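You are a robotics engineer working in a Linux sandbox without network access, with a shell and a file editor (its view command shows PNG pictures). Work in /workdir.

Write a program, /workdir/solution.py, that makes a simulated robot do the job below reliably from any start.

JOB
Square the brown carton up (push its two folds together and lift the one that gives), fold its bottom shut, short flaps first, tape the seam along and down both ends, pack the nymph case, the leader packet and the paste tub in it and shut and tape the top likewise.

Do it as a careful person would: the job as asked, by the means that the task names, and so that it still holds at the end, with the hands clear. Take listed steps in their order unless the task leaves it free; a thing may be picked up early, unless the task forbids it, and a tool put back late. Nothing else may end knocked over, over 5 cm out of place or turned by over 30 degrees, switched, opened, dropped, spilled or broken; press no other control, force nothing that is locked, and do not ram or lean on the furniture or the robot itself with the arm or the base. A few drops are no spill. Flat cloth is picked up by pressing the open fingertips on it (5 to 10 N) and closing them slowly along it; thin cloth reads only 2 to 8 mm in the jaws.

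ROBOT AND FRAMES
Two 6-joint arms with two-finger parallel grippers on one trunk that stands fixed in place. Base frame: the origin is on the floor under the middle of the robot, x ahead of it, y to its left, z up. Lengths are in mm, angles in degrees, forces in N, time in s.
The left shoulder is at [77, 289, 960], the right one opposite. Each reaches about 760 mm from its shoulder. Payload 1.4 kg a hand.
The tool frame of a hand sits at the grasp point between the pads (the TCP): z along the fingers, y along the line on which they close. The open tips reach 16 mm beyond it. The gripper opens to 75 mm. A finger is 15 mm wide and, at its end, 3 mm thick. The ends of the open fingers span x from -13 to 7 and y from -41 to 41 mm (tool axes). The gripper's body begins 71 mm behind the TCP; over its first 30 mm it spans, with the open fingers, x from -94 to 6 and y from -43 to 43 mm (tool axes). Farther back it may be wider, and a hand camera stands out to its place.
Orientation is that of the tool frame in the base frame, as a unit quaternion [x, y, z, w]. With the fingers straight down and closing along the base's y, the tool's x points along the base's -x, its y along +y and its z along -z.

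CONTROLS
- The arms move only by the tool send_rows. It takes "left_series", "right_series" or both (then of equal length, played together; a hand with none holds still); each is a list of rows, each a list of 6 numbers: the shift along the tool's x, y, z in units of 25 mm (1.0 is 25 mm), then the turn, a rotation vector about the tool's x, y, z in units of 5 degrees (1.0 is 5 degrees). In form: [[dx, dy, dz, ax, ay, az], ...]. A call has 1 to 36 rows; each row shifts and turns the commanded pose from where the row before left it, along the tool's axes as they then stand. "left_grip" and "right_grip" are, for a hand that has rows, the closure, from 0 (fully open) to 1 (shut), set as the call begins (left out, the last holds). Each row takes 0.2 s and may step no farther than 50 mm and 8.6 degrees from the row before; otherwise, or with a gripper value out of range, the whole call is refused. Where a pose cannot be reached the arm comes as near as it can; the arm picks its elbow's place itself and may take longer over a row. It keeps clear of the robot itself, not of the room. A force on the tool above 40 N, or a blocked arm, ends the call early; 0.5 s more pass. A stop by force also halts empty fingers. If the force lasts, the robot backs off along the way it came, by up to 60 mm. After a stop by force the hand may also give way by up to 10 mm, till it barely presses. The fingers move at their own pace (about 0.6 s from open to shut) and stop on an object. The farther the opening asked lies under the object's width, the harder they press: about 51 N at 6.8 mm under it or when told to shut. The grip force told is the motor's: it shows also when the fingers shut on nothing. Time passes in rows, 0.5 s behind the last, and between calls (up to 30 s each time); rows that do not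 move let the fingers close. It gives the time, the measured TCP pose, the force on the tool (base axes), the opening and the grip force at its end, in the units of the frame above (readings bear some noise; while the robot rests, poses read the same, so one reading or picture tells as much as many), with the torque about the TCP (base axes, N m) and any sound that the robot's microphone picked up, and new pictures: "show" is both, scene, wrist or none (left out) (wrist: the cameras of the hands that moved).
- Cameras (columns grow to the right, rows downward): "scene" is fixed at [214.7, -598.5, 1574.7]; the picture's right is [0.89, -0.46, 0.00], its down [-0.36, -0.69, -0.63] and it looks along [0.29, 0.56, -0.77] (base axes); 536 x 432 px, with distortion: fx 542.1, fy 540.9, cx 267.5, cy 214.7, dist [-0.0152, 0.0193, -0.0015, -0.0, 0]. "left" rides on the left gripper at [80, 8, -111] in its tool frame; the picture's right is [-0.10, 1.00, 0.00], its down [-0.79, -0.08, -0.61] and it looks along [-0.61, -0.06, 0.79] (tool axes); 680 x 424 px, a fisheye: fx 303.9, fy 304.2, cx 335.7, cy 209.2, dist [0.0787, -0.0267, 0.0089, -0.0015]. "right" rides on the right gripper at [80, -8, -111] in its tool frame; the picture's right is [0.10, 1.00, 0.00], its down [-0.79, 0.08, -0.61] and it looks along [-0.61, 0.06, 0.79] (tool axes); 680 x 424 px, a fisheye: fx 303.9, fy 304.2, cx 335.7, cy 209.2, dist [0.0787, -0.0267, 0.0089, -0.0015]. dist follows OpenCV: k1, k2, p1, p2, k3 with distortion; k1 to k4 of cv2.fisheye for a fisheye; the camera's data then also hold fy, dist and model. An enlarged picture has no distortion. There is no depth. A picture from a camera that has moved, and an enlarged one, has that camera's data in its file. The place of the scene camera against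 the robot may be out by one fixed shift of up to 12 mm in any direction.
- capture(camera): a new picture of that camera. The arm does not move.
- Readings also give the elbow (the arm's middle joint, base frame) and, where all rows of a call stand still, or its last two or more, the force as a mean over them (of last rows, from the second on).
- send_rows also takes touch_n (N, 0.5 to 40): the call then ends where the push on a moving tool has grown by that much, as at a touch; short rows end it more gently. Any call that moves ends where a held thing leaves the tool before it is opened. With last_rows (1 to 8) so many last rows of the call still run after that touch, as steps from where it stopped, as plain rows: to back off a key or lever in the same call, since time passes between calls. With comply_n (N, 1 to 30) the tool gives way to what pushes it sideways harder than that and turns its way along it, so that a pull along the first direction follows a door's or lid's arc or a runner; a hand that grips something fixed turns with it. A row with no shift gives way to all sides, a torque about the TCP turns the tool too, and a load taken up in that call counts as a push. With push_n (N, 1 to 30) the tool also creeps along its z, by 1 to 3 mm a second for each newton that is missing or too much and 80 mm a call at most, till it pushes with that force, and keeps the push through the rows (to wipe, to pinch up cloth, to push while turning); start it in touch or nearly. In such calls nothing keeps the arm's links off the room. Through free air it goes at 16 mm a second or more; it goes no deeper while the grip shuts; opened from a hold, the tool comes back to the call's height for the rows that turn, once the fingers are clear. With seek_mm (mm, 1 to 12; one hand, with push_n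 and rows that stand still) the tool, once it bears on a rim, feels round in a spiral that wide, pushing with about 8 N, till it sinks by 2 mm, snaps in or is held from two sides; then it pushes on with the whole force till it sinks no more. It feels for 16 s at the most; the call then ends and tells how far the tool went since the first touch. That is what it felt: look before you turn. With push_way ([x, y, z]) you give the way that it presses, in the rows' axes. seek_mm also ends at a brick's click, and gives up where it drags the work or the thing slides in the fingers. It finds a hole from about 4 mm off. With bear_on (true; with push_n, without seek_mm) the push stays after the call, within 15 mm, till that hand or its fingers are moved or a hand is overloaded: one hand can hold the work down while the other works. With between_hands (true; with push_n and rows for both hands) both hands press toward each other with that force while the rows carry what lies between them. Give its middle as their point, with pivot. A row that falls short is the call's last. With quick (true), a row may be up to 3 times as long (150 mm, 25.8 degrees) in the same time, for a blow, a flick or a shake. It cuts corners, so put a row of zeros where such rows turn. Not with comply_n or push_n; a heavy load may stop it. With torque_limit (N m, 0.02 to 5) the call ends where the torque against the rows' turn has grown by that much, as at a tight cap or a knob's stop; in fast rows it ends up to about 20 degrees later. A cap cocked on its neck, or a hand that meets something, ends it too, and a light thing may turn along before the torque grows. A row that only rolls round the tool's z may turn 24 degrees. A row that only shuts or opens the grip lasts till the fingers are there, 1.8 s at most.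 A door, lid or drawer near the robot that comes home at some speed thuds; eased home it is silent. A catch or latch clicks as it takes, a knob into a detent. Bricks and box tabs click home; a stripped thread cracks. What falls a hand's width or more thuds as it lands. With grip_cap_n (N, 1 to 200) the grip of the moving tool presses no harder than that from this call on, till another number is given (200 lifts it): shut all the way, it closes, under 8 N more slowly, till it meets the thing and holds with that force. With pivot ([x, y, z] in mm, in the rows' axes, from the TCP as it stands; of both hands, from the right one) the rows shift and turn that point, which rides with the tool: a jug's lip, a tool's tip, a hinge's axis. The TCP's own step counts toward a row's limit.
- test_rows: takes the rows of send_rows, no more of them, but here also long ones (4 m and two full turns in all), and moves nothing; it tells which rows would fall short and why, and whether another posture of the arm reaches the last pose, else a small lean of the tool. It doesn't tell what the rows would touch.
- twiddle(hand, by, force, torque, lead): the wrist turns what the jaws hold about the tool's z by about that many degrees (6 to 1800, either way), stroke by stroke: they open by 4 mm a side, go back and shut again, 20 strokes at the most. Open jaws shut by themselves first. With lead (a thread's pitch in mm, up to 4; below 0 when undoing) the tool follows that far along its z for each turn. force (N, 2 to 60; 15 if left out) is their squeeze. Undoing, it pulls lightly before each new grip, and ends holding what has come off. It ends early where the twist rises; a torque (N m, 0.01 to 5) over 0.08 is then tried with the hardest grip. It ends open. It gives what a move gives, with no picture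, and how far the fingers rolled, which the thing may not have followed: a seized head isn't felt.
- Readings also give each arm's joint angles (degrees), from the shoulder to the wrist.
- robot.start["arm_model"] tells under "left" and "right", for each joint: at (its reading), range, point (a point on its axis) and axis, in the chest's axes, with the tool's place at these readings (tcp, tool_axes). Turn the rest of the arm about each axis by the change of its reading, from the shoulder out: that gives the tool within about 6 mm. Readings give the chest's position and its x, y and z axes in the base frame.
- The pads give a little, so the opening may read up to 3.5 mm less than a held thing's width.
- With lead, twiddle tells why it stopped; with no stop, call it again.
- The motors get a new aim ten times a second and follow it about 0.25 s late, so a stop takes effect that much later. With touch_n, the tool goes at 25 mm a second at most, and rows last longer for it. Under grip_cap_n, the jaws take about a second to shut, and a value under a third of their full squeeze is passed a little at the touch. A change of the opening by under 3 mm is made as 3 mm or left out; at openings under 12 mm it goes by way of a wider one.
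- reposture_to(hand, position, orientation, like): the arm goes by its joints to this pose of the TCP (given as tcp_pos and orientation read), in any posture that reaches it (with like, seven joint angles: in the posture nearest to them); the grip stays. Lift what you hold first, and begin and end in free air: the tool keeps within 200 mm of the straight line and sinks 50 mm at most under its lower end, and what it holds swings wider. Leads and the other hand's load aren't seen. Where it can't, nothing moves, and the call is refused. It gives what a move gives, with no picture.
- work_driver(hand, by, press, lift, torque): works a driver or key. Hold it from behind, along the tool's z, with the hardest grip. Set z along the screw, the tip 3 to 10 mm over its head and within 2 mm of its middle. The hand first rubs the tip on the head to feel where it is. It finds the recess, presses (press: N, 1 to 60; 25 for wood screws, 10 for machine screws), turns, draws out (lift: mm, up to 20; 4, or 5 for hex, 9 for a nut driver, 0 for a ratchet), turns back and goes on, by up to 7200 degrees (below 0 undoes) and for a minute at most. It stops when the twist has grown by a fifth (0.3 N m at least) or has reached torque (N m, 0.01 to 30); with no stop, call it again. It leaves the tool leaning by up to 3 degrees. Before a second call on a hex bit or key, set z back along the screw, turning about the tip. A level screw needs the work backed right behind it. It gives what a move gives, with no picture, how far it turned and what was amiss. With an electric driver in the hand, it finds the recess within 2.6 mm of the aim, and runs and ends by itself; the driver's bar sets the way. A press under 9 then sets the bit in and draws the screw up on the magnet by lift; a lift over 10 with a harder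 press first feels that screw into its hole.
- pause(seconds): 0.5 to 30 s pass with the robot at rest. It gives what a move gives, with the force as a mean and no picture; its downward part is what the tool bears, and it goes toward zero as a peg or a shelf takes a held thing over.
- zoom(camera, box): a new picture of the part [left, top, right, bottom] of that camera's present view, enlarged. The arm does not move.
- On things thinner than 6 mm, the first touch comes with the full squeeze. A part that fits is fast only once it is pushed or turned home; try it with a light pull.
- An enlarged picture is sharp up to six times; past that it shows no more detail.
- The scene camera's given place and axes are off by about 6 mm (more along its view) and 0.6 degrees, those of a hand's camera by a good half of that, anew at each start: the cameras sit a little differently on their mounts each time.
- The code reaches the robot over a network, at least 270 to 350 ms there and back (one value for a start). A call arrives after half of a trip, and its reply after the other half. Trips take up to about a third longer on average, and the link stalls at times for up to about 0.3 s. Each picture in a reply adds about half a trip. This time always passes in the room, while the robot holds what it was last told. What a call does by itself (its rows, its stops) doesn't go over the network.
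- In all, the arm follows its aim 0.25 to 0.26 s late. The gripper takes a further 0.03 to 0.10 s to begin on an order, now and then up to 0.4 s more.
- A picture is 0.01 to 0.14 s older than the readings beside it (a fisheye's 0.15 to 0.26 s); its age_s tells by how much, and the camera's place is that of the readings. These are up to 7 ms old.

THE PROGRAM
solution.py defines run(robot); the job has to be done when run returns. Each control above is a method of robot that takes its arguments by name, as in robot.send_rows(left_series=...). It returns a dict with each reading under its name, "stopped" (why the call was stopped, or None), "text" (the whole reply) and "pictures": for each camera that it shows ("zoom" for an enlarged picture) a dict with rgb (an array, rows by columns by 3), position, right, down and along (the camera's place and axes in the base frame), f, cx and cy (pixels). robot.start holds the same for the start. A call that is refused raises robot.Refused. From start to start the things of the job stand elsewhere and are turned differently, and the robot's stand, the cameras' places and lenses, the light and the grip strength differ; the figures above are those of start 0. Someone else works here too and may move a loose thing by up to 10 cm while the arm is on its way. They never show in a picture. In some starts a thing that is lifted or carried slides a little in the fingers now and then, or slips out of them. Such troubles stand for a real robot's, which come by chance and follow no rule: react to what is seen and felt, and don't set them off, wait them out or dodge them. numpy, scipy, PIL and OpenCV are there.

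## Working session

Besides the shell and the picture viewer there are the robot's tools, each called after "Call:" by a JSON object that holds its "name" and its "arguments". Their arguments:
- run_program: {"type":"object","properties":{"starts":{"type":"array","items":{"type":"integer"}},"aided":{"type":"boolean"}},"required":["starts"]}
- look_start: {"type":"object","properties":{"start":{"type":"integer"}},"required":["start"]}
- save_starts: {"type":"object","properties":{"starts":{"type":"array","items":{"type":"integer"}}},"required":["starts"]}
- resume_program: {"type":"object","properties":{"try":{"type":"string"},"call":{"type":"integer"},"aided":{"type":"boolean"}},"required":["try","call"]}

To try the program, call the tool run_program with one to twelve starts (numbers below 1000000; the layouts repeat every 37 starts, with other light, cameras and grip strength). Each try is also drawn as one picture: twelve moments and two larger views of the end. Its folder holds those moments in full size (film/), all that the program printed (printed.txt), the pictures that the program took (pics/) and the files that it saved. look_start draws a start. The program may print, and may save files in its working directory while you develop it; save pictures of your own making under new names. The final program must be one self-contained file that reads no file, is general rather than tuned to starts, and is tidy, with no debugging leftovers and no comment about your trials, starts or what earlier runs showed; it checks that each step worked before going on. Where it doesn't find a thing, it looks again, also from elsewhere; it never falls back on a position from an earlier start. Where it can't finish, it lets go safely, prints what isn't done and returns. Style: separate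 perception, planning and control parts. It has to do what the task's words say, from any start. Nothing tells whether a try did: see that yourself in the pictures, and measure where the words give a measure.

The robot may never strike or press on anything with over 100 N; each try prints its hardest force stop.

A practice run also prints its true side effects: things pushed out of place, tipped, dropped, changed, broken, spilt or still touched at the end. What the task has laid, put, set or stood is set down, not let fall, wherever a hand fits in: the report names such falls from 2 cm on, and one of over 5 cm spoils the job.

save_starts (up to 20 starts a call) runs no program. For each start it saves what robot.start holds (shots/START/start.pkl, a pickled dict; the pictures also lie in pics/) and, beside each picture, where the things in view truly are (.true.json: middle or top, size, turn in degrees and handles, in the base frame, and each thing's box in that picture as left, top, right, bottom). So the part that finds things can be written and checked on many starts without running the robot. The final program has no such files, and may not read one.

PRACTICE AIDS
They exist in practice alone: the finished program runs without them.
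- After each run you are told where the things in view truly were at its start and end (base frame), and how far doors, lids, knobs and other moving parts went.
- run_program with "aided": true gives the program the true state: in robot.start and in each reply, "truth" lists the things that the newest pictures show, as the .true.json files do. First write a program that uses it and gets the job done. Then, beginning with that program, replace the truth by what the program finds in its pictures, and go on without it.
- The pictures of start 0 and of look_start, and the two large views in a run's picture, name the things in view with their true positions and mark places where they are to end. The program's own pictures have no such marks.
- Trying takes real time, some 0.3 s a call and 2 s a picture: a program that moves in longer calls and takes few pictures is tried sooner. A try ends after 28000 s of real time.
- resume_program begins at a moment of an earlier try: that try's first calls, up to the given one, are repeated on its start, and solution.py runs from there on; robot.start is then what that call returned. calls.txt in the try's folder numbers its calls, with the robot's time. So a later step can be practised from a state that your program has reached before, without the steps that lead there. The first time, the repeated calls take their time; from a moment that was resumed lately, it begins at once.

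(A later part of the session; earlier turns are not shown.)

```bash
cd /workdir/dev; cat shapes.py fit.py
```

```text
# ---------------------------------------------------------------- perception: how the things look
# A shape is a pair: an array of flat four-cornered faces, and the tint of each.

def patch(xs, ys, z, tint):
    return vec([(xs[i], ys[j], z) for i, j in ((0, 0), (1, 0), (1, 1), (0, 1))]), [tint]


def disc(ring, z, tint):
    n = len(ring)
    return vec(*[[(*ring[i], z) for i in (k, k + 1, n - 2 - k, n - 1 - k)] for k in range(n // 2 - 1)]), [tint] * (n // 2 - 1)


def band(ring, zs, tint):
    sides = zip(ring, np.roll(ring, -1, 0))
    return vec(*[[(*a, zs[0]), (*b, zs[0]), (*b, zs[1]), (*a, zs[1])] for a, b in sides]), [tint] * len(ring)


def circle(centre, radius, n=14):
    return vec(*centre[:2]) + radius * (1 + 3.3 / n ** 2) * vec(*[(cos(a), sin(a)) for a in np.arange(n) * 360 / n])


def rectangle(xs, ys):
    return patch(xs, ys, 0, PLAIN)[0][0, :, :2]


def together(*shapes):
    return np.vstack([faces for faces, _ in shapes]), np.concatenate([tint for _, tint in shapes])


def prism(ring, zs, tint):
    return together(disc(ring, zs[1], tint), band(ring, zs, tint))


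def block(size, tint):
    x, y, z = np.outer(size, (-0.5, 0.5))
    return prism(rectangle(x, y), z, tint)


FLAT, GUN = 'flat carton', 'tape gun'
SLOT = HALF_LONG - HALF_SHORT
LOOKS = {
    FLAT: together(patch((-116, 116), (-FOLD, FOLD), 10, CARD),
                   *[patch((44 * s, 116 * s), (SLOT - 2.2, SLOT + 2.2), 10.3, DARK) for s in (1, -1)]),
    GUN: together(prism(rectangle((-295, -173), (22.5, 44.5)), (-15, 15), RED),
                  prism(circle(TAPE_ROLL, ROLL_RADIUS), (-24, 24), AMBER),
                  disc(circle(TAPE_ROLL, 37), 25, RED),
                  disc(circle((0, 0), ROLLER, 8), ROLLER_HALF, DARK)),
    CASE: together(block((94, 54, 26), ORANGE), patch((-43, 43), (-13, 24), 13.3, WHITE)),
    PACKET: block(SIZE[PACKET], TEAL),
    TUB: together(prism(circle((0, 0), 22.5), (8, 16), YELLOW), band(circle((0, 0), 21.5), (-16, 8), PLAIN))}
TAPE_RUN = vec((-50, -4.3), *[(12.5 * cos(a), 12.5 * sin(a)) for a in range(-99, 46, 24)])
ROLLER_LOOK = together(prism(circle((0, 0), ROLLER), (-26.5, 26.5), DARK), [part[:-1] for part in band(TAPE_RUN, (-24, 24), AMBER)])
LEVEL = {FLAT: TABLE, GUN: GUN_LEVEL, **{name: TABLE + size[2] / 2 for name, size in SIZE.items()}}
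MIDDLE = collections.defaultdict(lambda: np.zeros(3), {GUN: GUN_MIDDLE})


class Carton(collections.namedtuple('Carton', 'pose shear shorts longs legs', defaults=(0.0, (0.0, 0.0), (0.0, 0.0), 0.0))):
    """The squared carton. Its flaps' angles are listed +x, -x and +y, -y; legs is that of the other end's."""

    def offset(self):
        """How far the shear shifts the middle of the -y wall along x."""
        return -HALF_SHORT * sin(self.shear)

    def standing(self):
        return self.pose[2, 2] > 0.5

    def shut(self):
        return min(self.longs) > 78

    def params(self):
        return vec(*self.pose[:2, 3], 0, self.shear, *self.shorts, *self.longs)

    def changed(self, params):
        P = pose((*params[:2], self.pose[2, 3]), rot(Z, params[2]) @ self.pose[:3, :3])
        return Carton(P, params[3], tuple(params[4:6]), tuple(params[6:8]), self.legs)

    def shape(self):
        """The outer faces of the four flaps, the four walls and the other end's flaps."""
        across = vec(sin(self.shear), cos(self.shear), 0)
        sides = [(s * HALF_LONG * X, s * np.cross(across, Z), HALF_SHORT * across, SHORT_HINGE) for s in (1, -1)]
        sides += [(s * HALF_SHORT * across, s * Y, HALF_LONG * X, LONG_HINGE) for s in (1, -1)]
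        flaps, walls, legs = [], [], []
        for (middle, out, half, hinge), angle in zip(sides, self.shorts + self.longs):
            roots = []
            for end, a, faces in ((Z, angle, flaps), (-Z, self.legs, legs)):
                root = middle + BOARD * out + end * (hinge + BOARD * sin(a))
                edge = root + FLAP * (end * cos(a) - out * sin(a)) - BOARD * out * (1 - cos(a))
                faces.append([root - half, root + half, edge + half, edge - half])
                roots.append(root)
            wide = half + BOARD * unit(half)
            walls.append([roots[1] - wide, roots[1] + wide, roots[0] + wide, roots[0] - wide])
        return apply(self.pose, flaps + walls + legs), np.full(12, CARD)
# ---------------------------------------------------------------- perception: fitting shapes to pictures

def first_hits(origin, rays, faces):
    """The face that each ray meets first (-1: none), and how far off."""
    corners = faces - origin
    sides = (rays @ np.cross(corners, np.roll(corners, -1, 1)).reshape(-1, 3).T).reshape(len(rays), -1, 4)
    normals = face_normals(faces)
    depth = (normals * corners[:, 0]).sum(1) / (rays @ normals.T + 1e-12)
    depth[~(((sides >= 0).all(2) | (sides <= 0).all(2)) & (depth > 0))] = 1e6
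    nearest = depth.min(1)
    return np.where(nearest < 1e6, depth.argmin(1), -1), nearest


def face_normals(faces):
    normals = np.cross(faces[:, 2] - faces[:, 0], faces[:, 3] - faces[:, 1])
    return normals / (np.linalg.norm(normals, axis=1, keepdims=True) + 1e-9)


def sampled(image, pixels):
    flat = np.asarray(pixels, np.float32).reshape(len(pixels), -1, 2)
    return cv2.remap(image, flat, None, cv2.INTER_LINEAR, borderMode=cv2.BORDER_REPLICATE).reshape(*pixels.shape[:-1], -1)


class Outline:
    """Points on those edges of a shape that a camera can see, with the tints on both sides."""

    def __init__(self, view, camera, shape, spacing):
        faces, tint = shape
        self.view, self.spacing = view, spacing
        corners = view.project(faces, camera)
        lengths = np.linalg.norm(np.roll(corners, -1, 1) - corners, axis=2).clip(0, 600)
        counts = np.ceil(lengths.ravel() / spacing - 0.3).astype(int)
        edge = np.repeat(np.arange(len(counts)), counts)
        self.face, self.side = np.divmod(edge, 4)
        self.share = (np.cumsum(counts)[edge] - np.arange(len(edge)) - 0.5) / counts[edge]
        self.keep(view.sees(view.project(self.points(faces), camera)))
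        self.inner = self.outer = self.face
        if len(self):
            self.keep_visible(camera, faces, tint)

    def __len__(self):
        return len(self.face)

    def keep(self, chosen):
        self.face, self.side, self.share = self.face[chosen], self.side[chosen], self.share[chosen]

    def keep_visible(self, camera, faces, tint):
        pixels, normals = self.image(faces, camera)
        rays = self.view.rays(np.vstack([pixels - 0.8 * normals, pixels + 0.8 * normals]), camera)
        (inner, outer), (near, far) = (a.reshape(2, -1) for a in first_hits(pos(camera), rays, faces))
        depth = np.linalg.norm(self.points(faces) - pos(camera), axis=1)
        ways = face_normals(faces)
        bent = np.abs((ways[inner] * ways[outer]).sum(1)) < cos(35)
        joined = np.abs(far - depth) < 3 + 0.012 * depth
        shows = np.where(joined, (bent | (tint[inner] != tint[outer])) & (inner > outer), far > depth)
        chosen = (inner == self.face) & shows
        self.keep(chosen)
        self.inner, self.outer = tint[inner[chosen]], np.where(outer < 0, PLAIN, tint[outer])[chosen]

    def points(self, faces, further=0.0):
        start, end = faces[self.face, self.side], faces[self.face, (self.side + 1) % 4]
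        return start + (self.share + further)[:, None] * (end - start)

    def image(self, faces, camera):
        """The points in the picture, and the normals that lead out of their faces."""
        points = self.points(faces)
        inward = points + 0.02 * (faces[self.face].mean(1) - points)
        pixels, ahead, within = self.view.project(np.stack([points, self.points(faces, 0.02), inward]), camera)
        normals = (ahead - pixels)[:, ::-1] * (1, -1)
        normals *= np.sign((normals * (pixels - within)).sum(1))[:, None]
        return pixels, normals / (np.linalg.norm(normals, axis=1, keepdims=True) + 1e-12)

    def evidence(self, pixels, normals, reach):
        """How much each place along the normals, up to reach pixels either way, looks like the edge."""
        steps = np.arange(-reach - 3, reach + 4)[:, None, None] * normals[:, None, None]
        places = pixels[:, None, None] + steps + vec(-3, -1, 1, 3)[:, None] * (normals[:, ::-1] * (1, -1))[:, None, None]
        colour = sampled(self.view.colour, places).mean(2)
        step = np.linalg.norm(colour[:, 4:-2] - colour[:, 2:-4], axis=2)
        tint = np.zeros(colour.shape[:2])
        for k in set(self.inner) | set(self.outer):
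            sign = (self.inner == k) * 1.0 - (self.outer == k)
            tint += sign[:, None] * sampled(self.view.tints[k], places).mean((2, 3))
        change = (tint[:, :-6] + tint[:, 1:-5] - tint[:, 5:-1] - tint[:, 6:]) / 2
        return step / (step + 0.15) + 0.5 * change

    def support(self, faces, camera, reach=2):
        """The evidence at each point, less what any place would give."""
        if not len(self):
            return np.zeros(0)
        return self.evidence(*self.image(faces, camera), reach).max(1) - 0.4


def edge_maps(view):
    """Pictures at a third of the size: the edges in each of eight directions, then the tints."""
    if not hasattr(view, 'maps'):
        smooth = blurred(view.colour, 1.2)
        dx, dy = (cv2.Sobel(smooth, -1, *order, scale=0.3) for order in ((1, 0), (0, 1)))
        steps = [np.linalg.norm(dx * cos(a) + dy * sin(a), axis=2) for a in np.arange(8) * 22.5]
        steps = [np.maximum(steps[k] - 0.8 * steps[k - 4], 0) for k in range(8)]
        edges = [blurred(cv2.dilate(s / (s + 0.08), np.ones((5, 5))), 2) for s in steps]
        maps = [(e - 0.8 * blurred(e, 12)) * view.clear for e in edges]
        maps += [0.5 * (blurred(t, 2) - 0.5 * blurred(t, 12)) * view.clear for t in view.tints]
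        view.maps = np.pad(np.array(maps, np.float32)[:, ::3, ::3], ((0, 0), (40, 40), (40, 40)))
    return view.maps


def best_shift(outline, faces, camera, slack):
    """The score and the shift in the picture at which an outline fits best; slack is the shift's spread."""
    pixels, normals = outline.image(faces, camera)
    reach = int(min(slack * 0.75, 16)) + 1
    windows = np.lib.stride_tricks.sliding_window_view(edge_maps(outline.view), (2 * reach + 1,) * 2, (1, 2))

    def total(layer, places):
        column, row = (np.rint(places / 3).astype(int) + 40 - reach).T
        return windows[layer, row.clip(0, windows.shape[1] - 1), column.clip(0, windows.shape[2] - 1)].sum(0)

    scores = total(np.rint(np.arctan2(normals[:, 1], normals[:, 0]) * 8 / np.pi).astype(int) % 8, pixels)
    for tint, sign in ((outline.inner, -1), (outline.outer, 1)):
        m = (outline.inner != outline.outer) & (tint != PLAIN)
        scores += total(8 + tint[m], (pixels + 4 * sign * normals)[m]) - total(8 + tint[m], (pixels - 4 * sign * normals)[m])
    shifts = 3.0 * np.stack(np.meshgrid(*[np.arange(-reach, reach + 1)] * 2), -1)
    scores = scores * outline.spacing - 12 * (shifts ** 2).sum(2) / slack ** 2
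    return scores.max(), shifts.reshape(-1, 2)[scores.argmax()]


class Fit:
    """Fits a shape's parameters, the first three being x, y and yaw, to pictures, together with the views' errors."""

    def __init__(self, views, shape, guess, spread):
        self.views, self.shape = views, shape
        self.guess, self.spread = vec(*guess), vec(*spread)
        self.expected, self.scatter = views[0].calibration.expect(views)
        self.params, self.errors = self.guess.copy(), self.expected.reshape(-1, 6)
        self.covariance = block_diag(np.diag(self.spread ** 2), self.scatter)
        self.score = self.share = -1.0

    def camera(self, k, change=0.0):
        return self.views[k].corrected(self.errors[k] + change)

    def outlines(self, spacing):
        shape = self.shape(self.params)
        return [Outline(view, self.camera(k), shape, spacing) for k, view in enumerate(self.views)]

    def search(self, reach, step, yaws, spacing=9):
        """Tries places and turns round the guess."""
        offsets = np.arange(-(reach // step), reach // step + 1) * step
        moves = [vec(x, y, 0) for x in offsets for y in offsets if np.hypot(x, y) < reach + step / 2]
        cameras, best = [self.camera(k) for k in range(len(self.views))], (-np.inf,)
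        ranges = np.linalg.norm([pos(c) - self.shape(self.guess)[0].mean((0, 1)) for c in cameras], axis=1)
        slacks = 6 * np.sqrt(np.diag(self.scatter).reshape(-1, 6)[:, :3].mean(1)) + 110 * step / ranges + 2
        for yaw in yaws:
            self.params = self.guess + yaw * (np.arange(len(self.guess)) == 2)
            faces, outlines = self.shape(self.params)[0], self.outlines(spacing)
            for move in moves:
                found = [best_shift(o, faces + move, c, slack) if len(o) else (0, np.zeros(2))
                         for o, c, slack in zip(outlines, cameras, slacks)]
                score = sum(f[0] for f in found) - 6 * ((vec(*move[:2], yaw) / self.spread[:3]) ** 2).sum()
                if score > best[0]:
                    best = score, self.params + np.r_[move[:2], np.zeros(len(self.guess) - 2)], found, outlines
        _, self.params, found, outlines = best
        faces = self.shape(self.params)[0]
        aims = []
        for outline, camera, (_, shift) in zip(outlines, cameras, found):
            pixels, normals = outline.image(faces, camera)
            aims.append((pixels + shift, normals, np.full(len(outline), 0.5)))
        self.solve(outlines, aims, 3)
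        return self

    def solve(self, outlines, aims, rounds=1):
        """Moves the outlines' points toward their aims: (pixels, normals, weights) for each picture."""
        n = len(self.params)
        prior = block_diag(np.diag(self.spread ** -2), np.linalg.inv(self.scatter))
        for _ in range(rounds):
            moved = [self.shape(self.params + 0.1 * d)[0] for d in np.vstack([np.zeros(n), np.eye(n)])]
            H, g = prior.copy(), prior @ np.r_[self.guess - self.params, self.expected - self.errors.ravel()]
            for k, (outline, (pixels, normals, weights)) in enumerate(zip(outlines, aims)):
                points = np.array([outline.points(faces) for faces in moved])
                images = np.vstack([outline.view.project(points, self.camera(k)),
                                    [outline.view.project(points[0], self.camera(k, 0.1 * d)) for d in np.eye(6)]])
                misses = ((pixels - images) * normals).sum(2)
                J, used = (misses[0] - misses[1:]) / 0.1, np.r_[:n, n + 6 * k:n + 6 * k + 6]
                H[np.ix_(used, used)] += J * weights @ J.T
                g[used] += J * weights @ misses[0]
            self.covariance = np.linalg.inv(H)
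            change = self.covariance @ g
            self.params, self.errors = self.params + change[:n], self.errors + change[n:].reshape(-1, 6)

    def refine(self, reaches=(9, 6, 4, 3), spacing=6):
        """Draws the outlines to the edges that lie near them."""
        for reach in reaches:
            faces, outlines, aims = self.shape(self.params)[0], self.outlines(spacing), []
            offsets = np.arange(-reach, reach + 1)
            for k, outline in enumerate(outlines):
                pixels, normals = outline.image(faces, self.camera(k))
                if not len(outline):
                    aims.append((pixels, normals, np.zeros(0)))
                    continue
                odds = np.exp(7 * (outline.evidence(pixels, normals, reach) - 0.45) - 1.5 * (offsets / reach) ** 2)
                mean = odds @ offsets / odds.sum(1)
                scatter = odds @ offsets ** 2 / odds.sum(1) - mean ** 2
                weights = odds.sum(1) / (odds.sum(1) + 1.5 * reach) / (3 + scatter) / (1 + (2 * mean / reach) ** 2)
                aims.append((pixels + mean[:, None] * normals, normals, weights * spacing / 12))
            self.solve(outlines, aims, 2)
        support = self.support(spacing)
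        self.score, self.share = support.sum() * spacing, (support > 0).sum() / (len(support) + 5)
        return self

    def support(self, spacing, reach=2):
        faces = self.shape(self.params)[0]
        return np.concatenate([o.support(faces, self.camera(k), reach) for k, o in enumerate(self.outlines(spacing))])

    def covered(self, k, tint):
        """How well a view's pixels within the shape fit a tint; shadow and glare tell nothing."""
        view = self.views[k]
        hit, _ = first_hits(np.zeros(3), view.mesh_rays, apply(inv(self.camera(k)), self.shape(self.params)[0]))
        column, row = view.mesh[hit >= 0].T
        return np.minimum(view.tints[tint, row, column] + 0.5 * view.tints[[DARK, GLARE]][:, row, column].max(0), 0.6) - 0.5

    def scan(self, index, values, tint):
        """Sets one parameter to the value that leaves the fewest edges missing; returns how far it moved."""
        before, scores = self.params[index], []
        for value in values:
            self.params[index] = value
            edges = np.clip(10 * self.support(6, 3) - 0.5, -2, 0.7).sum()
            inside = sum(self.covered(k, tint).sum() for k in range(len(self.views)))
            scores.append(edges + 2 * inside - min(abs(value - self.guess[index]) / 5, 8))
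        self.params[index] = self.guess[index] = values[np.argmax(scores)]
        return abs(self.params[index] - before)

    def fix(self, index, values):
        self.params[index] = self.guess[index] = values
        self.spread[index] = 0.01
        return self

    def doubt(self):
        return np.sqrt(np.diag(self.covariance))[:len(self.params)]

    def teach(self):
        """Passes on to the calibration what this fit has shown."""
        n = len(self.params)
        self.views[0].calibration.learn(self.views, self.errors.ravel(), self.covariance[n:, n:])

    def filled(self, instead=None):
        """How well the faces' tints, or one tint instead, fit the pictures, from 0 to 1."""
        faces, tint = self.shape(self.params)
        fits = [np.zeros(3)]
        for k, view in enumerate(self.views):
            corners = view.project(faces, self.camera(k)).reshape(-1, 2)
            pixels = np.stack(np.meshgrid(*np.linspace(corners.min(0), corners.max(0), 24).T), -1).reshape(-1, 2)
            hit, _ = first_hits(pos(self.camera(k)), view.rays(pixels, self.camera(k)), faces)
            chosen = (hit >= 0) & (tint[hit] != PLAIN) & view.sees(pixels)
            column, row = np.rint(pixels[chosen]).astype(int).T
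            fits.append(view.tints[instead or tint[hit[chosen]], row, column])
        return np.concatenate(fits).mean()
```

```bash
cd /workdir/dev; cat eyes.py rig.py
```

```text
# ---------------------------------------------------------------- perception: finding the things

CELL = 5.0
GRID = np.stack(np.meshgrid(np.arange(150, 900, CELL), np.arange(-720, 800, CELL), indexing='ij'), -1)


def from_above(view, layers, height):
    """Layers of a picture laid onto a level plane, and how sharply the camera sees each cell of it."""
    camera, points = view.corrected(), np.dstack([GRID, np.full(GRID.shape[:2], height)])
    pixels = view.project(points, camera)
    steep = (camera[2, 3] - height) / np.linalg.norm(points - pos(camera), axis=2)
    return [sampled(layer, pixels)[..., 0] for layer in layers], view.sees(pixels) * (steep > 0.33) * steep ** 3


def stencils(name, yaw):
    """For each tint of a thing, a filter that answers to its top view."""
    faces, tint = LOOKS[name]
    corners = apply(pose(R=rot(Z, yaw)), faces - MIDDLE[name])[..., 1::-1] / CELL
    half = int(np.abs(corners).max()) + 8
    drawn = np.full((2 * half + 1,) * 2, PLAIN, np.uint8)
    for k in np.argsort(faces[..., 2].mean(1)):
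        cv2.fillConvexPoly(drawn, np.rint(corners[k] + half).astype(np.int32), int(tint[k]))
    masks = {k: np.float32(drawn == k) for k in sorted(set(tint) - {PLAIN, DARK})}
    filters = {k: mask - 0.8 * blurred(mask, 4) for k, mask in masks.items()}
    return {k: f / np.abs(f).sum() / len(filters) for k, f in filters.items()}


def candidates(views, name, count):
    """The places and turns at which a thing's colours fit best in any one view."""
    best, turn = np.full(GRID.shape[:2], -1.0), np.zeros(GRID.shape[:2])
    filters = {yaw: stencils(name, yaw) for yaw in range(0, 15 if name == TUB else 360, 15)}
    for view in views:
        maps, sharp = from_above(view, view.tints[list(filters[0])], LEVEL[name] + LOOKS[name][0][..., 2].max() - 2)
        maps = [np.float32((m - 0.3) * (sharp > 0)) for m in maps]
        for yaw, group in filters.items():
            answer = sum(cv2.filter2D(m, -1, f, borderType=cv2.BORDER_CONSTANT) for m, f in zip(maps, group.values()))
            turn, best = np.where(answer > best, yaw, turn), np.maximum(answer, best)
    found = []
    for _ in range(count):
        cell = np.unravel_index(best.argmax(), best.shape)
        found.append((*GRID[cell], turn[cell]))
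        best[np.linalg.norm(GRID - GRID[cell], axis=2) < 55] = -1
    return found


def lying(name, params):
    return placed(*params[:2], LEVEL[name], params[2]) @ pose(-MIDDLE[name])


def fit_lying(views, name, guess):
    """The best fit of a lying thing near a guess of its x, y and yaw."""
    faces, tint = LOOKS[name]
    point = vec(*guess[:2], LEVEL[name])
    views = sorted(views, key=lambda v: np.linalg.norm(pos(v.camera) - point))
    views = views[:1] + [v for v in views[1:] if np.linalg.norm(pos(v.camera) - point) < 650]
    spread, turns = ((40, 40, 0.01), [0]) if name == TUB else ((40, 40, 20), (-21, -14, -7, 0, 7, 14, 21))
    fits = [Fit(views, lambda p: (apply(lying(name, p), faces), tint), vec(*guess) + Z * flip, spread)
            for flip in ((0, 180) if name in (FLAT, CASE) else (0,))]
    for fit in fits:
        fit.search(30, 30, turns).refine()
    fits.sort(key=lambda fit: -fit.score)
    fits[0].lead = fits[0].score - fits[-1].score  #DEV
    return fits[0]


def convincing(fit, name):
    coloured = fit.filled() > {GUN: 0.4, CASE: 0.5, TUB: 0.72}.get(name, 0.62) and (name != TUB or fit.filled(RED) < 0.03)
    return coloured and fit.share > 0.78 and fit.doubt()[:2].max() < 25 and fit.doubt()[2] < 5


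def find(views, name, guess=None):
    """The pose of a thing that lies on the table, or None."""
    fits = []
    if guess is not None:
        fits = [fit_lying(views, name, (*apply(guess, MIDDLE[name])[:2], heading(guess[:3, 0])))]
    if not any(convincing(fit, name) for fit in fits):
        fits = [fit_lying(views, name, place) for place in candidates(views, name, 3)]
    FITS[:] = fits  #DEV
    best = max((fit for fit in fits if convincing(fit, name)), key=lambda fit: fit.score * fit.share, default=None)
    if best is None:
        return None
    best.teach()
    return lying(name, best.params)


def shadowed(view, things):
    """The cells of the table that these things, given by name and pose, hide from a view."""
    hidden, eye = np.zeros(GRID.shape[:2], np.uint8), pos(view.corrected())
    for name, T in things.items():
        rays = apply(T, LOOKS[name][0]).reshape(-1, 3) - eye
        cells = ((eye + rays * (TABLE - eye[2]) / rays[:, 2:])[:, :2] - GRID[0, 0]) / CELL
        cv2.fillConvexPoly(hidden, cv2.convexHull(np.rint(cells[:, ::-1]).astype(np.int32)), 1)
    return cv2.dilate(hidden, np.ones((5, 5))) > 0


class Ground:
    """The table without the loose things: its near edge, the foot of what stands behind, and its bare parts."""

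    def __init__(self, views, loose):
        bare, steps, weight = 0.0, 0.0, 1e-3
        for view in views:
            warmth = view.colour[..., 0] + 2.5 * view.colour[..., 2] - view.colour[..., 1]
            (tint, glare, warmth), sharp = from_above(view, (view.tints[BARE], view.tints[GLARE], warmth), TABLE)
            hidden = shadowed(view, loose)
            trust = sharp * np.where(hidden, 0.04, 1 - 0.95 * glare)
            bare, weight = bare + trust * np.where(hidden, 1, tint), weight + trust
            whole = cv2.erode(np.float32(sharp * ~hidden), np.ones((5, 1)))
            steps = steps + whole * np.clip(np.roll(warmth, -1, 0) - np.roll(warmth, 1, 0), -0.5, 0.5)
        xs, ys = GRID[:, 0, 0], GRID[0, :, 1]
        steps = steps[:, np.abs(ys) < 400].sum(1) / weight[:, np.abs(ys) < 400].sum(1)
        self.edge = xs[np.argmax(steps * (xs > 195) * (xs < 450))]
        free = cv2.medianBlur(np.uint8(bare / weight > 0.5), 5) * (GRID[..., 0] > self.edge)
        _, parts, sizes, _ = cv2.connectedComponentsWithStats(cv2.morphologyEx(free, cv2.MORPH_OPEN, np.ones((3, 3))))
        free = np.uint8(parts == 1 + np.argmax(sizes[1:, cv2.CC_STAT_AREA]))
        behind = (free == 0) & (GRID[..., 0] > self.edge + 200) | (GRID[..., 0] == xs[-1])
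        self.back = np.percentile(xs[behind.argmax(0)][(ys > -100) & (ys < 350)], 30) - CELL
        self.clearance = CELL * (cv2.distanceTransform(free, cv2.DIST_L2, 5) - cv2.distanceTransform(1 - free, cv2.DIST_L2, 5))

    def room(self, points):
        """How far these points all lie from what is not bare table."""
        return float(sampled(self.clearance, (points - GRID[0, 0])[:, ::-1] / CELL).min())


def carton_fit(views, guess, spread):
    return Fit(views, lambda params: guess.changed(params).shape(), guess.params(), spread)


def tape_seen(views, carton):
    """The share of the near end, the seam and the far end that shows tape; NaN for a part that is hidden."""
    wall, shares = HALF_LONG + BOARD, []
    ends = [vec(*[(s * wall, 0, SHUT_FACE - z) for z in range(9, 30, 4)]) for s in (-1, 1)]
    for line, out in ((ends[0], -X), (vec(*[(x, 0, SHUT_FACE) for x in range(-90, 91, 6)]), Z), (ends[1], X)):
        points = apply(carton.pose, line[:, None] + np.outer((-8, 8, -40, 40), Y))
        contrast = np.full(len(line), np.nan)
        for view in views:
            camera = view.corrected()
            pixels = view.project(points, camera)
            hue = sampled(blurred(view.colour[..., 1:], 1.0), pixels)
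            differs = np.linalg.norm(hue[:, :2, None] - hue[:, None, 2:], axis=3).min((1, 2))
            facing = unit(pos(camera) - points.mean((0, 1))) @ carton.pose[:3, :3] @ out > 0.2
            contrast = np.fmax(contrast, np.where(view.sees(pixels).all(1) & facing, differs, np.nan))
        shown = contrast[~np.isnan(contrast)]
        CONTRAST.append(np.round(np.percentile(shown, (10, 90)), 2) if len(shown) else None)  #DEV
        shares.append((shown > 0.2).mean() if len(shown) > len(line) / 2 else np.nan)
    return vec(*shares)


def fit_carton(views, guess):
    """The squared carton near a guess, or None."""
    FITS[:] = []  #DEV
    for reach, turn in ((40, 15), (120, 45)):
        fit = carton_fit(views, guess, (reach, reach, turn, 8, 5, 5, 5, 5))
        fit.search(reach, 20, np.arange(-turn, turn + 1, 5)).refine((9, 6, 4))
        taped = guess.shut() and tape_seen(views, guess.changed(fit.params))[1] > 0.7
        for _ in range(0 if taped else 3):
            moves = [fit.scan(4 + flap, np.arange(-36, 121 if flap < 2 else 91, 6.0), CARD) for flap in (2, 3, 0, 1)]
            fit.refine((6, 4, 3))
            if max(moves) < 15:
                break
        if taped or guess.changed(fit.params).shut():
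            fit.fix(slice(4, 8), (98, 98, 90, 90)).refine((4, 3))
        FITS.append(fit)  #DEV
        if fit.share > 0.72 and fit.filled() > 0.55:
            fit.teach()
            return guess.changed(fit.params)
    return None


def follow_carton(view, carton):
    """The carton, which has hardly moved, in a view from close by, and the fit that found it; or None twice."""
    fit = carton_fit([view], carton, (7, 7, 2.5, 1, 0.01, 0.01, 0.01, 0.01)).search(10, 10, (-4, 0, 4)).refine((6, 4, 3))
    FITS[:] = [fit]  #DEV
    return (carton.changed(fit.params), fit) if fit.share > 0.6 else (None, None)


def find_roller(fit, U, resting):
    """Where the roller of the gun near U is, in the view of a fit of the carton; its height is known if it is resting."""
    faces, tint = ROLLER_LOOK
    roller = Fit(fit.views, lambda p: (apply(pose(p, U[:3, :3]), faces), tint), pos(U), (18, 15, 2 if resting else 10))
    roller.errors, roller.expected, roller.scatter = fit.errors, fit.errors.ravel(), 0.01 * np.eye(6)
    roller.search(32, 8, [0] if resting else (-12, 0, 12)).refine((12, 9, 6, 4))
    FITS[:] = [roller]  #DEV
    return roller.params if roller.share > 0.62 and roller.score > 100 else None
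# ---------------------------------------------------------------- control: moving the arms

class Stuck(Exception):
    """A step could not be done."""


class Dropped(Stuck):
    """A thing has left the fingers."""


class Rig:
    """Moves the arms along paths of absolute poses, trimmed for the sag of the soft joints."""

    def __init__(self, robot):
        self.robot = robot
        self.last = robot.start
        self.calibration = Calibration()
        self.sent = {h: self.reading(h) for h in HANDS}
        self.trim = {h: np.eye(4) for h in HANDS}
        self.heard = ''

    def reading(self, hand):
        R = Rotation.from_quat(self.last[hand + '_orientation']).as_matrix()
        return pose(self.last[hand + '_tcp_pos'], R)

    def true_pose(self, hand):
        return self.calibration.corrected(hand, self.reading(hand))

    def pose(self, hand):
        """The true place with the read orientation, as the joints' ranges leave no room to correct that."""
        return pose(pos(self.true_pose(hand)), self.reading(hand)[:3, :3])

    def width(self, hand):
        return self.last[hand + '_gripper_width']

    def tip(self, hand, T):
        """Where the fingertips are in the frame T."""
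        return apply(inv(T), tip_of(self.pose(hand)))

    def trimmed(self, hand, T):
        return pose(pos(T) + pos(self.trim[hand]), self.trim[hand][:3, :3] @ T[:3, :3])

    def aim(self, hand):
        """The pose last asked of the hand."""
        T, trim = self.sent[hand], self.trim[hand]
        return pose(pos(T) - pos(trim), trim[:3, :3].T @ T[:3, :3])

    def note(self, reply):
        self.last = reply
        self.heard += str(reply.get('heard', ''))

    def listen(self):
        """The sounds since the last time."""
        heard, self.heard = self.heard, ''
        return heard

    def view(self, hand):
        reply = self.robot.capture(camera=hand)
        spy_view(self, hand, reply)  #DEV
        return View(reply['pictures'][hand], self.reading(hand), hand, self.width(hand), self.calibration)

    def wait(self, seconds):
        self.note(self.robot.pause(seconds=seconds))

    def send(self, paths, grips=None, **options):
        """Plays one row for each commanded pose; returns why it stopped, if it did."""
        args = {h + '_grip': float(g) for h, g in (grips or {}).items()}
        for hand, path in paths.items():
            steps = [inv(A) @ B for A, B in zip([self.sent[hand]] + path, path)]
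            args[hand + '_series'] = [np.r_[pos(S) / 25, rotvec(S) / 5].tolist() for S in steps]
        lag = {h: pos(self.pose(h)) - pos(self.sent[h]) for h in paths}
        self.note(self.robot.send_rows(**args, **options))
        stopped = self.last['stopped'] or next((k for k in self.last if 'out of reach' in k), None)
        for hand, path in paths.items():
            if 'is now the measured one' in (stopped or ''):
                self.sent[hand] = self.reading(hand)
            elif stopped:
                path = [self.sent[hand]] + path
                fine = [blend(A, B, t) for A, B in zip(path, path[1:]) for t in np.linspace(0, 1, 11)]
                here = shifted(self.pose(hand), -lag[hand])
                self.sent[hand] = min(fine, key=lambda T: np.hypot(*gap(T, here)))
            else:
                self.sent[hand] = path[-1]
        trace(self, paths)  #DEV
        arrived = all(np.hypot(*gap(self.sent[h], path[-1])) < 9 for h, path in paths.items())
        return None if arrived and not self.last['stopped'] else stopped

    def follow(self, paths, grips=None, step=35.0, turn=8.0, **options):
        """Moves the hands together through their lists of poses."""
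        paths = {h: [self.trimmed(h, T) for T in path] for h, path in paths.items()}
        rows = {h: [] for h in paths}
        before = {h: self.sent[h] for h in paths}
        for k in range(max(map(len, paths.values()))):
            goal = {h: path[min(k, len(path) - 1)] for h, path in paths.items()}
            gaps = [gap(before[h], goal[h]) for h in paths]
            n = max(1, math.ceil(max(max(d / step, a / turn) for d, a in gaps)))
            for h in paths:
                rows[h] += [blend(before[h], goal[h], (i + 1) / n) for i in range(n)]
            before = goal
        for i in range(0, len(next(iter(rows.values()))), 36):
            stopped = self.send({h: r[i:i + 36] for h, r in rows.items()}, grips, **options)
            if stopped:
                return stopped
        return None

    def move(self, goals, grips=None, **options):
        return self.follow({h: [T] for h, T in goals.items()}, grips, **options)

    def travel(self, goals, grips=None, **options):
        """Moves through free air by the joints, so that none of them runs into its limit."""
        goals = {h: reachable(h, T, 4) for h, T in goals.items()}
        if not self.follow({h: by_joints(h, self.aim(h), T) for h, T in goals.items()}, grips, **options):
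            return
        for hand, T in goals.items():
            if gap(self.aim(hand), T)[0] > 25:
                self.lift(hand, 50)
                self.go(hand, *by_joints(hand, self.aim(hand), T), **options)
                if gap(self.aim(hand), T)[0] > 25:
                    raise Stuck(f'the way of the {hand} hand is blocked')

    def go(self, hand, *path, grip=None, **options):
        return self.follow({hand: list(path)}, None if grip is None else {hand: grip}, **options)

    def nudge(self, hand, v, **options):
        return self.go(hand, shifted(self.aim(hand), v), **options)

    def lift(self, hand, height, **options):
        return self.go(hand, reachable(hand, up(self.aim(hand), height), 4), **options)

    def settle(self, goals, within=2.0, tries=2, **options):
        """Goes to poses in free air and trims the commands till the readings agree."""
        if any(np.hypot(*gap(self.aim(h), T)) > 0.5 for h, T in goals.items()):
            if self.move(goals, **options):
                return False
        for _ in range(tries):
            off = {h: T for h, T in goals.items()
                   if np.hypot(*gap(self.pose(h), T)) > within and np.linalg.norm(self.last[h + '_force']) < 10}
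            if not off:
                break
            for h in off:
                here, sent = self.pose(h), self.sent[h]
                lead = pose(np.clip(pos(sent) - pos(here), -30, 30), sent[:3, :3] @ here[:3, :3].T)
                self.trim[h] = blend(self.trim[h], lead, 0.9)
            self.move(off)
        return True

    def drag(self, paths):
        """Draws a thing along under the fingertips, till the readings say that they have arrived."""
        for hand, path in paths.items():
            self.touch(hand, pos(path[0]) - 8 * Z - pos(self.aim(hand)))
            paths[hand] = [up(T, np.clip(self.aim(hand)[2, 3] - path[0][2, 3], -8, 8)) for T in path]
        self.follow({h: dragging(h, path) for h, path in paths.items()}, step=10)
        for _ in range(2):
            short = {h: (tip_of(path[-1]) - tip_of(self.pose(h))) * (1, 1, 0) for h, path in paths.items()}
            if max(map(np.linalg.norm, short.values())) > 6:
                self.move({h: shifted(self.aim(h), short[h]) for h in paths}, step=8)
        self.follow({h: [up(path[-1], 8), up(path[-1], 90)] for h, path in paths.items()}, step=20)

    def touch(self, hand, v, newtons=3.0):
        """Moves by v at most, till the hand meets something."""
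        return bool(self.nudge(hand, v, step=10, touch_n=newtons))

    def grip(self, hand, closure, newtons=200):
        self.send({hand: [self.sent[hand]]}, {hand: closure}, grip_cap_n=newtons)
        return self.width(hand)

    def pinching(self, hand):
        """Tells whether there is one layer of board between the shut fingers."""
        return 1.0 < self.width(hand) < 2 * BOARD
```

```bash
cd /workdir/dev; cat plan.py
```

```text
# ---------------------------------------------------------------- planning: poses of the hands

def up(T, height):
    return shifted(T, Z * height)


def backed(T, distance):
    return T @ pose((0, 0, -distance))


def leaning(toward_x, toward_y, camera=180.0):
    """Fingers that point down and lean toward x and y; the camera rides at this heading."""
    return from_rotvec(vec(toward_y, -toward_x, 0)) @ rot(Z, camera - 180) @ DOWN


def margin(hand, *poses):
    return min(joints(hand, T)[1] for T in poses)


def reachable(hand, T, wanted=6.0):
    """The pose leant about its fingertips, away from the shoulder, as far as the arm needs."""
    axis = np.cross(tip_of(T) - shoulder(hand), Z)
    best = T
    for lean in range(3, 40, 3):
        if margin(hand, best) >= wanted:
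            break
        leant = tip_at(tip_of(T), rot(axis, lean) @ T[:3, :3])
        best = max(best, leant, key=lambda P: margin(hand, P))
    return best


def by_joints(hand, A, B):
    """A path on which the joints turn evenly and the tool does not dip below both ends."""
    a, b = joints(hand, A)[0], joints(hand, B)[0]
    path = [forward(hand, a + t * (b - a))[0] for t in np.linspace(0, 1, 9)[1:-1]]
    low = min(A[2, 3], B[2, 3])
    return [up(T, max(0.0, low - T[2, 3])) for T in path] + [B]


def dragging(hand, path, force=5.0):
    """Commands that press the fingertips down along a path and overcome the friction of what they drag."""
    ways = [np.zeros(3)] + [unit(tip_of(B) - tip_of(A) + 1e-6) for A, B in zip(path, path[1:])]
    return [pressing(hand, T, force * (0.55 * way - Z)) for T, way in zip(path, ways)]


def watching(hand, target, bearing, slant, distance):
    """The pose that shows the target above the fingers, seen along this bearing and slant."""
    sight = rot(Z, bearing) @ vec(sin(slant), 0, -cos(slant))
    R = rot(Z, bearing) @ leaning(slant - 22, 0)
    poses = [reachable(hand, pose(target - d * sight - R @ vec(80, 8 * SIDE[hand], -111), R), 4)
             for d in np.arange(distance, 220, -25)]
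    return next((T for T in poses if margin(hand, T) > 3), poses[0])


def viewpoints(hands, target):
    """A first and a second choice of poses from which to look at a target."""
    if len(hands) > 1:
        return [{h: watching(h, target, -SIDE[h] * 62, *how) for h in hands} for how in ((47, 385), (56, 420))]
    hand, = hands
    away = (target - shoulder(hand))[:2]
    slant, distance = (np.interp(np.linalg.norm(away), (250, 700), ends) for ends in ((25, 55), (320, 390)))
    return [{hand: watching(hand, target, heading(away) - SIDE[hand] * turn, slant, distance + more)}
            for turn, more in ((10, 0), (35, 50))]


def surveying(hand, x, y, bearing):
    return pose((x, SIDE[hand] * y, TABLE + 305), rot(Z, -SIDE[hand] * bearing) @ leaning(10, 0))


OVERVIEWS = (((330, 490, 70), (245, 430, 0), (280, 170, 25)),
             ((300, 400, 0), (400, 300, 80), (250, 120, -20)))


def parked(hand):
    return surveying(hand, 280, 380, 0)


def work_spot(edge, back):
    """Where the carton is shut: well on the table, clear of what stands behind, in reach of both arms.

    The seam runs to the right of the right forearm, so that the tape gun passes it.
    """
    x = max(edge + 100, min(405, back - 210), 352)
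    y = np.interp(x, (352, 448), (55, 22)) + np.clip(0.9 * (x + 210 - back), 0, 42)
    return vec(x, y, heading(vec(x, y, 0) - shoulder('right')) - 11.5)


# the flat carton

def slide_pose(hand, F, at):
    """Fingertips on the flat carton, at this point of it."""
    tip = apply(F, np.r_[at, 11])
    return reachable(hand, tip_at(tip, rot(Z, heading(tip - shoulder(hand))) @ leaning(30, 0)), 15)


def short_of(back, F, share):
    """The flat carton's pose, drawn back by this share of what it would run into the thing behind."""
    return shifted(F, -X * share * max(0.0, footprint(F, FLAT_SIZE)[:, 0].max() + 12 - back))


def fold_pose(hand, F, y, z):
    """Shut fingertips beside a fold of the flat carton."""
    return F @ tip_at(vec(0, y, z), leaning(0, -35 * SIDE[hand]))


def wall_pose(F, hinge, angle, radius=130.0):
    """The right fingertips behind the wall that rises about this hinge."""
    return fold_pose('right', F, hinge[0] - radius * cos(angle), hinge[1] + radius * sin(angle))


def lying_tube(F):
    """The carton's frame once it is squared up where it lay flat."""
    return F @ pose((0, 35, HALF_SHORT + 2), np.column_stack([Y, -Z, -X]))


def upper_flap_grasp(bend):
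    """The right hand's pinch on the lying tube's upper flap, which is bent up by so much."""
    hinge = pose((0, -68, LONG_HINGE))
    grasp = pose((-12, -68, 84), frame(vec(1, 0, -1), vec(-1, 0, -1)))
    return hinge @ pose(R=rot(X, bend)) @ inv(hinge) @ grasp


FLAP_ENTRY = pose((-22, -70, 115), upper_flap_grasp(42)[:3, :3])


# the flaps

def splay_pose(hand, C, y, z):
    """Fingertips inside a long flap."""
    R = rot(Y, -10 if hand == 'left' else -20) @ rot(X, -25 * SIDE[hand]) @ DOWN
    return reachable(hand, C @ tip_at(vec(-40, SIDE[hand] * y, z), R))


def short_pose(hand, C, angle, force=0.0, lift=0.0):
    """Fingertips on the outside of a short flap that is folded by this angle."""
    lean = np.interp(angle, (80, 125, 160), (-10, -5, -4 if hand == 'left' else 4))
    R = rot(Z, 180 * (hand == 'right')) @ leaning(lean, np.interp(angle, (80, 130), (-25, -22)), 90)
    out = SIDE[hand] * X
    along, normal = Z * cos(angle) - out * sin(angle), out * cos(angle) + Z * sin(angle)
    tip = out * HALF_LONG + Z * (SHORT_HINGE + lift) + 43 * along + 8.5 * normal
    T = reachable(hand, C @ tip_at(tip, R), 8)
    return pressing(hand, T, -force * C[:3, :3] @ normal)


def ramp(C, side, slope, y, z, x, roll):
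    """The right fingers' sloping backs laid across the carton, with their tips on this side."""
    back = unit(vec(0, -side, math.tan(math.radians(slope))))
    R = rot(back, roll) @ frame(back, Z) @ frame(vec(-cos(39), 0, -sin(39)), -Z).T
    return C @ pose(vec(x, side * y, z) - R @ vec(-10, 0, TIP), R)


def stretch(C):
    """How far the right arm has to reach for the carton, from 0 to 1."""
    return float(np.clip((C[0, 3] - 400) / 60, 0, 1))


def starting_pose(carton, end, angle, force=0.0, lift=0.0, inward=0.0):
    """The left fingers' backs on the free edge of the short flap at this end."""
    E = carton.pose @ placed(end * HALF_LONG, 0, 0, -90 * end - 0.8 * carton.shear) @ pose((0, -HALF_LONG, 0))
    y = HALF_LONG - FLAP * sin(angle) + BOARD * cos(angle)
    z = SHORT_HINGE + FLAP * cos(angle) + BOARD * sin(angle)
    slope = float(np.interp(angle, (-20, 0, 25, 70), (42, 28, 28, 8)))
    T = ramp(E, 1, slope, y + 24 - inward, z + lift - 24 * math.tan(math.radians(slope)), 0, 15 * end)
    slant = float(np.interp(angle, (25, 55), (15, 0)))
    return pressing('left', T, -force * E[:3, :3] @ vec(0, sin(slant), cos(slant)), apply(E, (0, y, z)))


def long_pose(C, side, angle, force=0.0, lift=0.0, inward=0.0):
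    """The right fingers' backs on the free edge of a long flap; the one on side -1 goes first."""
    y = HALF_SHORT - FLAP * sin(angle) + BOARD * cos(angle)
    z = LONG_HINGE + FLAP * cos(angle) + BOARD * sin(angle)
    if side < 0:
        x, level, least, roll = 0, (50, 88), np.interp(angle, (30, 75), (60, 85)), np.interp(angle, (30, 70), (-35, -22))
    else:
        x, level, least, roll = 30, (20, 50), 38, 35 + 8 * stretch(C)
    slope = float(np.interp(angle, (-25, 0, *level), (48, 30, 28, 2 + 2 * side)))
    reach = max(least, y + 24)
    T = ramp(C, side, slope, reach - inward, z + lift - (reach - y) * math.tan(math.radians(slope)), x, roll)
    slant = float(np.interp(angle, (25, 55), (18, 0)))
    push = -force * C[:3, :3] @ vec(0, side * sin(slant), cos(slant))
    return pressing('right', T, push, apply(C, (x, side * y, z)))


def hold_pose(C, z, reach, force=0.0):
    """The right fingers across the far half of the seam, on both long flaps."""
    turned = C @ placed(50, 0, 0, stretch(C) * np.interp(reach, (-90, 18), (-14, 0)))
    T = ramp(turned, 1, 7, reach, z, 0, 20 + stretch(C) * np.interp(z, (67, 110), (0, 10)))
    return pressing('right', T, -force * Z, apply(C, (50, 0, SHUT_FACE)))


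def steady_pose(C, lift=0.0, force=0.0):
    """The right fingertips on the shut carton beside the seam, with the camera on the seam."""
    T = ramp(C, 1, 16, -42, SHUT_FACE + lift, -20, 10)
    return pressing('right', T, -force * Z)


# moving the carton and turning it over

def sliding_pose(hand, C, force=0.0, clear=0.0, lift=0.0):
    """Fingertips on a long wall of the standing carton."""
    tip = vec(-15, SIDE[hand] * (74.5 + clear), 18 + lift)
    T = reachable(hand, C @ tip_at(tip, rot(Y, 10 if hand == 'left' else -30) @ rot(X, -38 * SIDE[hand]) @ DOWN))
    return pressing(hand, T, -SIDE[hand] * force * C[:3, 1])


def clamp_pose(hand, C, end, angle, force=0.0, clear=0.0):
    """Fingertips on a long wall while the carton is tipped over its far edge, which ends at end."""
    edge = blend(C @ pose((103, 0, TABLE - ON_FLAPS)), end, min(1, angle / 60))
    lift = np.interp(angle, (0, 30, 50, 65, 72, 90), (0, 0, 15, 15, 0, -6))
    tip = Z * lift + rot(Y, angle) @ vec(-186, SIDE[hand] * (74.5 + clear), 136)
    pitch = 0.8 * (np.clip(angle, 30, 70) - 50) - (5 if hand == 'left' else 25)
    T = reachable(hand, edge @ tip_at(tip, rot(Y, pitch) @ rot(X, -38 * SIDE[hand]) @ DOWN))
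    return pressing(hand, T, -SIDE[hand] * force * edge[:3, 1])


def righting(lying, C, t):
    """The carton's pose on its way from lying on an end wall to standing at C."""
    tilt, yaw = 90 * (1 - t), heading(lying[:3, 1]) - 90
    p = pos(lying) + t * (pos(C) - pos(lying))
    p[2] = TABLE + 103.5 * sin(tilt) + 50 * cos(tilt) + 22
    return pose(p, rot(Z, yaw + t * (heading(C[:3, 0]) - yaw)) @ rot(Y, -tilt))


def swung(lying, deg):
    """The lying carton turned about the edge of its left flap."""
    edge = pose(apply(lying, (0, 72, 94)))
    return edge @ pose(R=rot(Z, deg)) @ inv(edge) @ lying


def side_flap_grasp(lying, C):
    """The left hand's pinch on the side flap of the lying carton, as steep as the arm's reach allows."""
    def grasp(lean):
        return pose((20 + max(0, 18 - lean), 72, 94), rot(Y, lean) @ DOWN)

    def ease(lean):
        ends = lying @ backed(grasp(lean), 48), righting(lying, C, 1) @ backed(grasp(lean), 35)
        return min(margin('left', *ends), 8) + 0.1 * lean

    return grasp(max(range(-12, 31, 3), key=ease))


# the tape gun

CARRY_GRASP = pose((-200, 33.5, -3), leaning(10, 0))
TAPING_GRASP = pose((-195, 33.5, -3), leaning(5, 0) @ rot(Z, 180))


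def gun_ready(edge, back, home):
    """How the gun must lie, near its own place, for the left hand to take it with the camera toward the roller."""
    inward = max(0.0, 375 - apply(home, GUN_MIDDLE)[1])
    x = min(max(445, edge + 155) + 0.4 * inward, back - 105)
    return placed(x, 420 - inward, GUN_LEVEL, -62 - 0.12 * inward) @ pose(-GUN_MIDDLE)


def gun_way(back, A, B):
    """The lying gun's poses from A to B, just over the table and short of what stands behind."""
    def at(t):
        U = blend(A @ pose(GUN_MIDDLE), B @ pose(GUN_MIDDLE), t) @ pose(-GUN_MIDDLE)
        over = max(0.0, apply(U, GUN_OUTLINE)[:, 0].max() + 22 - back)
        return shifted(U, vec(-over * min(1, 5 * t, 5 - 5 * t), 0, 12))

    return [at(t) for t in np.linspace(0, 1, 11)]


def gun_move(back, A, B):
    """A grasp and the way along which it brings the gun from A to B, or as far as the wrist turns."""
    for share in (1, 0.75, 0.5, 0.3):
        way = gun_way(back, A, blend(A @ pose(GUN_MIDDLE), B @ pose(GUN_MIDDLE), share) @ pose(-GUN_MIDDLE))
        for grasp in (CARRY_GRASP, TAPING_GRASP):
            if margin('left', *[U @ grasp for U in way], up(A @ grasp, 50), up(way[-1] @ grasp, 40)) > 3:
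                return grasp, way
    return None, None


def gun_pose(C, roller, pitch):
    """The gun with its roller at this point of the carton and its handle raised by pitch ahead of it."""
    back, side = vec(-cos(pitch), 0, -sin(pitch)), vec(-sin(pitch), 0, cos(pitch))
    return C @ pose(roller, np.column_stack([back, side, np.cross(back, side)]))


def taping_pose(C, roller, pitch, push=(0, 0)):
    """The left hand's command for that, bearing the gun and pushing along the carton's x and z."""
    U = gun_pose(C, roller, pitch)
    loads = [(GUN_WEIGHT * Z, apply(U, (-130, 48, 0))), (C[:3, :3] @ vec(push[0], 0, push[1]), pos(U))]
    return loaded('left', U @ TAPING_GRASP, loads)


# the contents

# name: (grasp point off the middle, y of the fingers in the carton, side of the camera, z of the foot)
STOWAGE = {CASE: (34, 42, 1, -44), PACKET: (16, -43, -1, -17), TUB: (0, 43, 1, -17)}
GRIP_DEPTH = 16.0
GRASP_REACH = 470.0


def item_grasps(name, offset):
    """Upright grasps across an item, in its frame."""
    tip = vec(-offset, 0, SIZE[name][2] / 2 - GRIP_DEPTH)
    return [pose(R=rot(Z, a)) @ tip_at(tip, DOWN) for a in range(0, 360, 15 if name == TUB else 180)]


def item_grasp(name, A, offset):
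    """The grasp that suits the right arm best, or None if the item is out of its reach."""
    def ease(T):
        return min(margin('right', T, up(T, 60)), 25) - 0.02 * abs(joints('right', T)[0][5])

    best = max((A @ T for T in item_grasps(name, offset)), key=ease)
    return best if margin('right', best, up(best, 60)) > 3 else None


def drag_pose(name, A, lift=0.0):
    """The right fingertips on top of an item."""
    tip = pos(A) + Z * (SIZE[name][2] / 2 + lift)
    return reachable('right', tip_at(tip, rot(Z, heading(tip - shoulder('right'))) @ leaning(35, 0)), 12)


def drag_way(name, A, room):
    """The shift that brings a far item within the arm's grasp along the roomiest way."""
    outline, inward = footprint(A, SIZE[name]), heading(shoulder('right') - pos(A))
    options = []
    for turn in range(-75, 76, 15):
        least = 15.0
        for length in range(40, 300, 20):
            v = rot(Z, inward + turn) @ X * length
            least = min(least, room(outline + v[:2]))
            radius = np.linalg.norm((pos(A) + v - shoulder('right'))[:2])
            far = radius > GRASP_REACH
            options.append((10 * least - 0.2 * length - 0.3 * abs(turn) - far * (100 + radius / 2), tuple(v)))
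            if not far:
                break
    return vec(*max(options)[1])


def free_place(name, A, grasp, room):
    """The best place to set a held item down, filling up from the far right, and the room round it."""
    best = -np.inf, A, 0.0
    for radius in range(250, 460, 20):
        for azimuth in range(-39, 24, 3):
            p = shoulder('right') + rot(Z, azimuth) @ X * radius
            for turn in (0, -45, 45):
                B = placed(p[0], p[1], A[2, 3], azimuth + turn + heading(A[:3, 0]) - heading((A @ grasp)[:3, 0]) + 180)
                free = min(room(footprint(B, SIZE[name])), 30)
                score = free - 0.08 * azimuth - 0.02 * abs(turn) - 0.01 * abs(radius - 360)
                if score > best[0] and margin('right', B @ grasp, up(B @ grasp, 80)) > 10:
                    best = score, B, free
    return best[1:]


def stowing_pose(name, C, z):
    """The right hand over an item's place in the carton, with its fingertips at height z."""
    _, y, camera, _ = STOWAGE[name]
    y *= np.interp(z, (30, 150), (1, 0.6))
    return reachable('right', C @ tip_at(vec(0, y, z), leaning(0, 0, 90 * camera)), 3)


def footprint(T, size):
    """Points that cover a thing's outline on the table."""
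    grid = [np.linspace(-s / 2, s / 2, int(s / 20) + 2) for s in size[:2]]
    return apply(T, [(x, y, 0) for x in grid[0] for y in grid[1]])[:, :2]


def distance(a, b):
    return float(np.sqrt(((a[:, None] - b[None]) ** 2).sum(2).min()))
```

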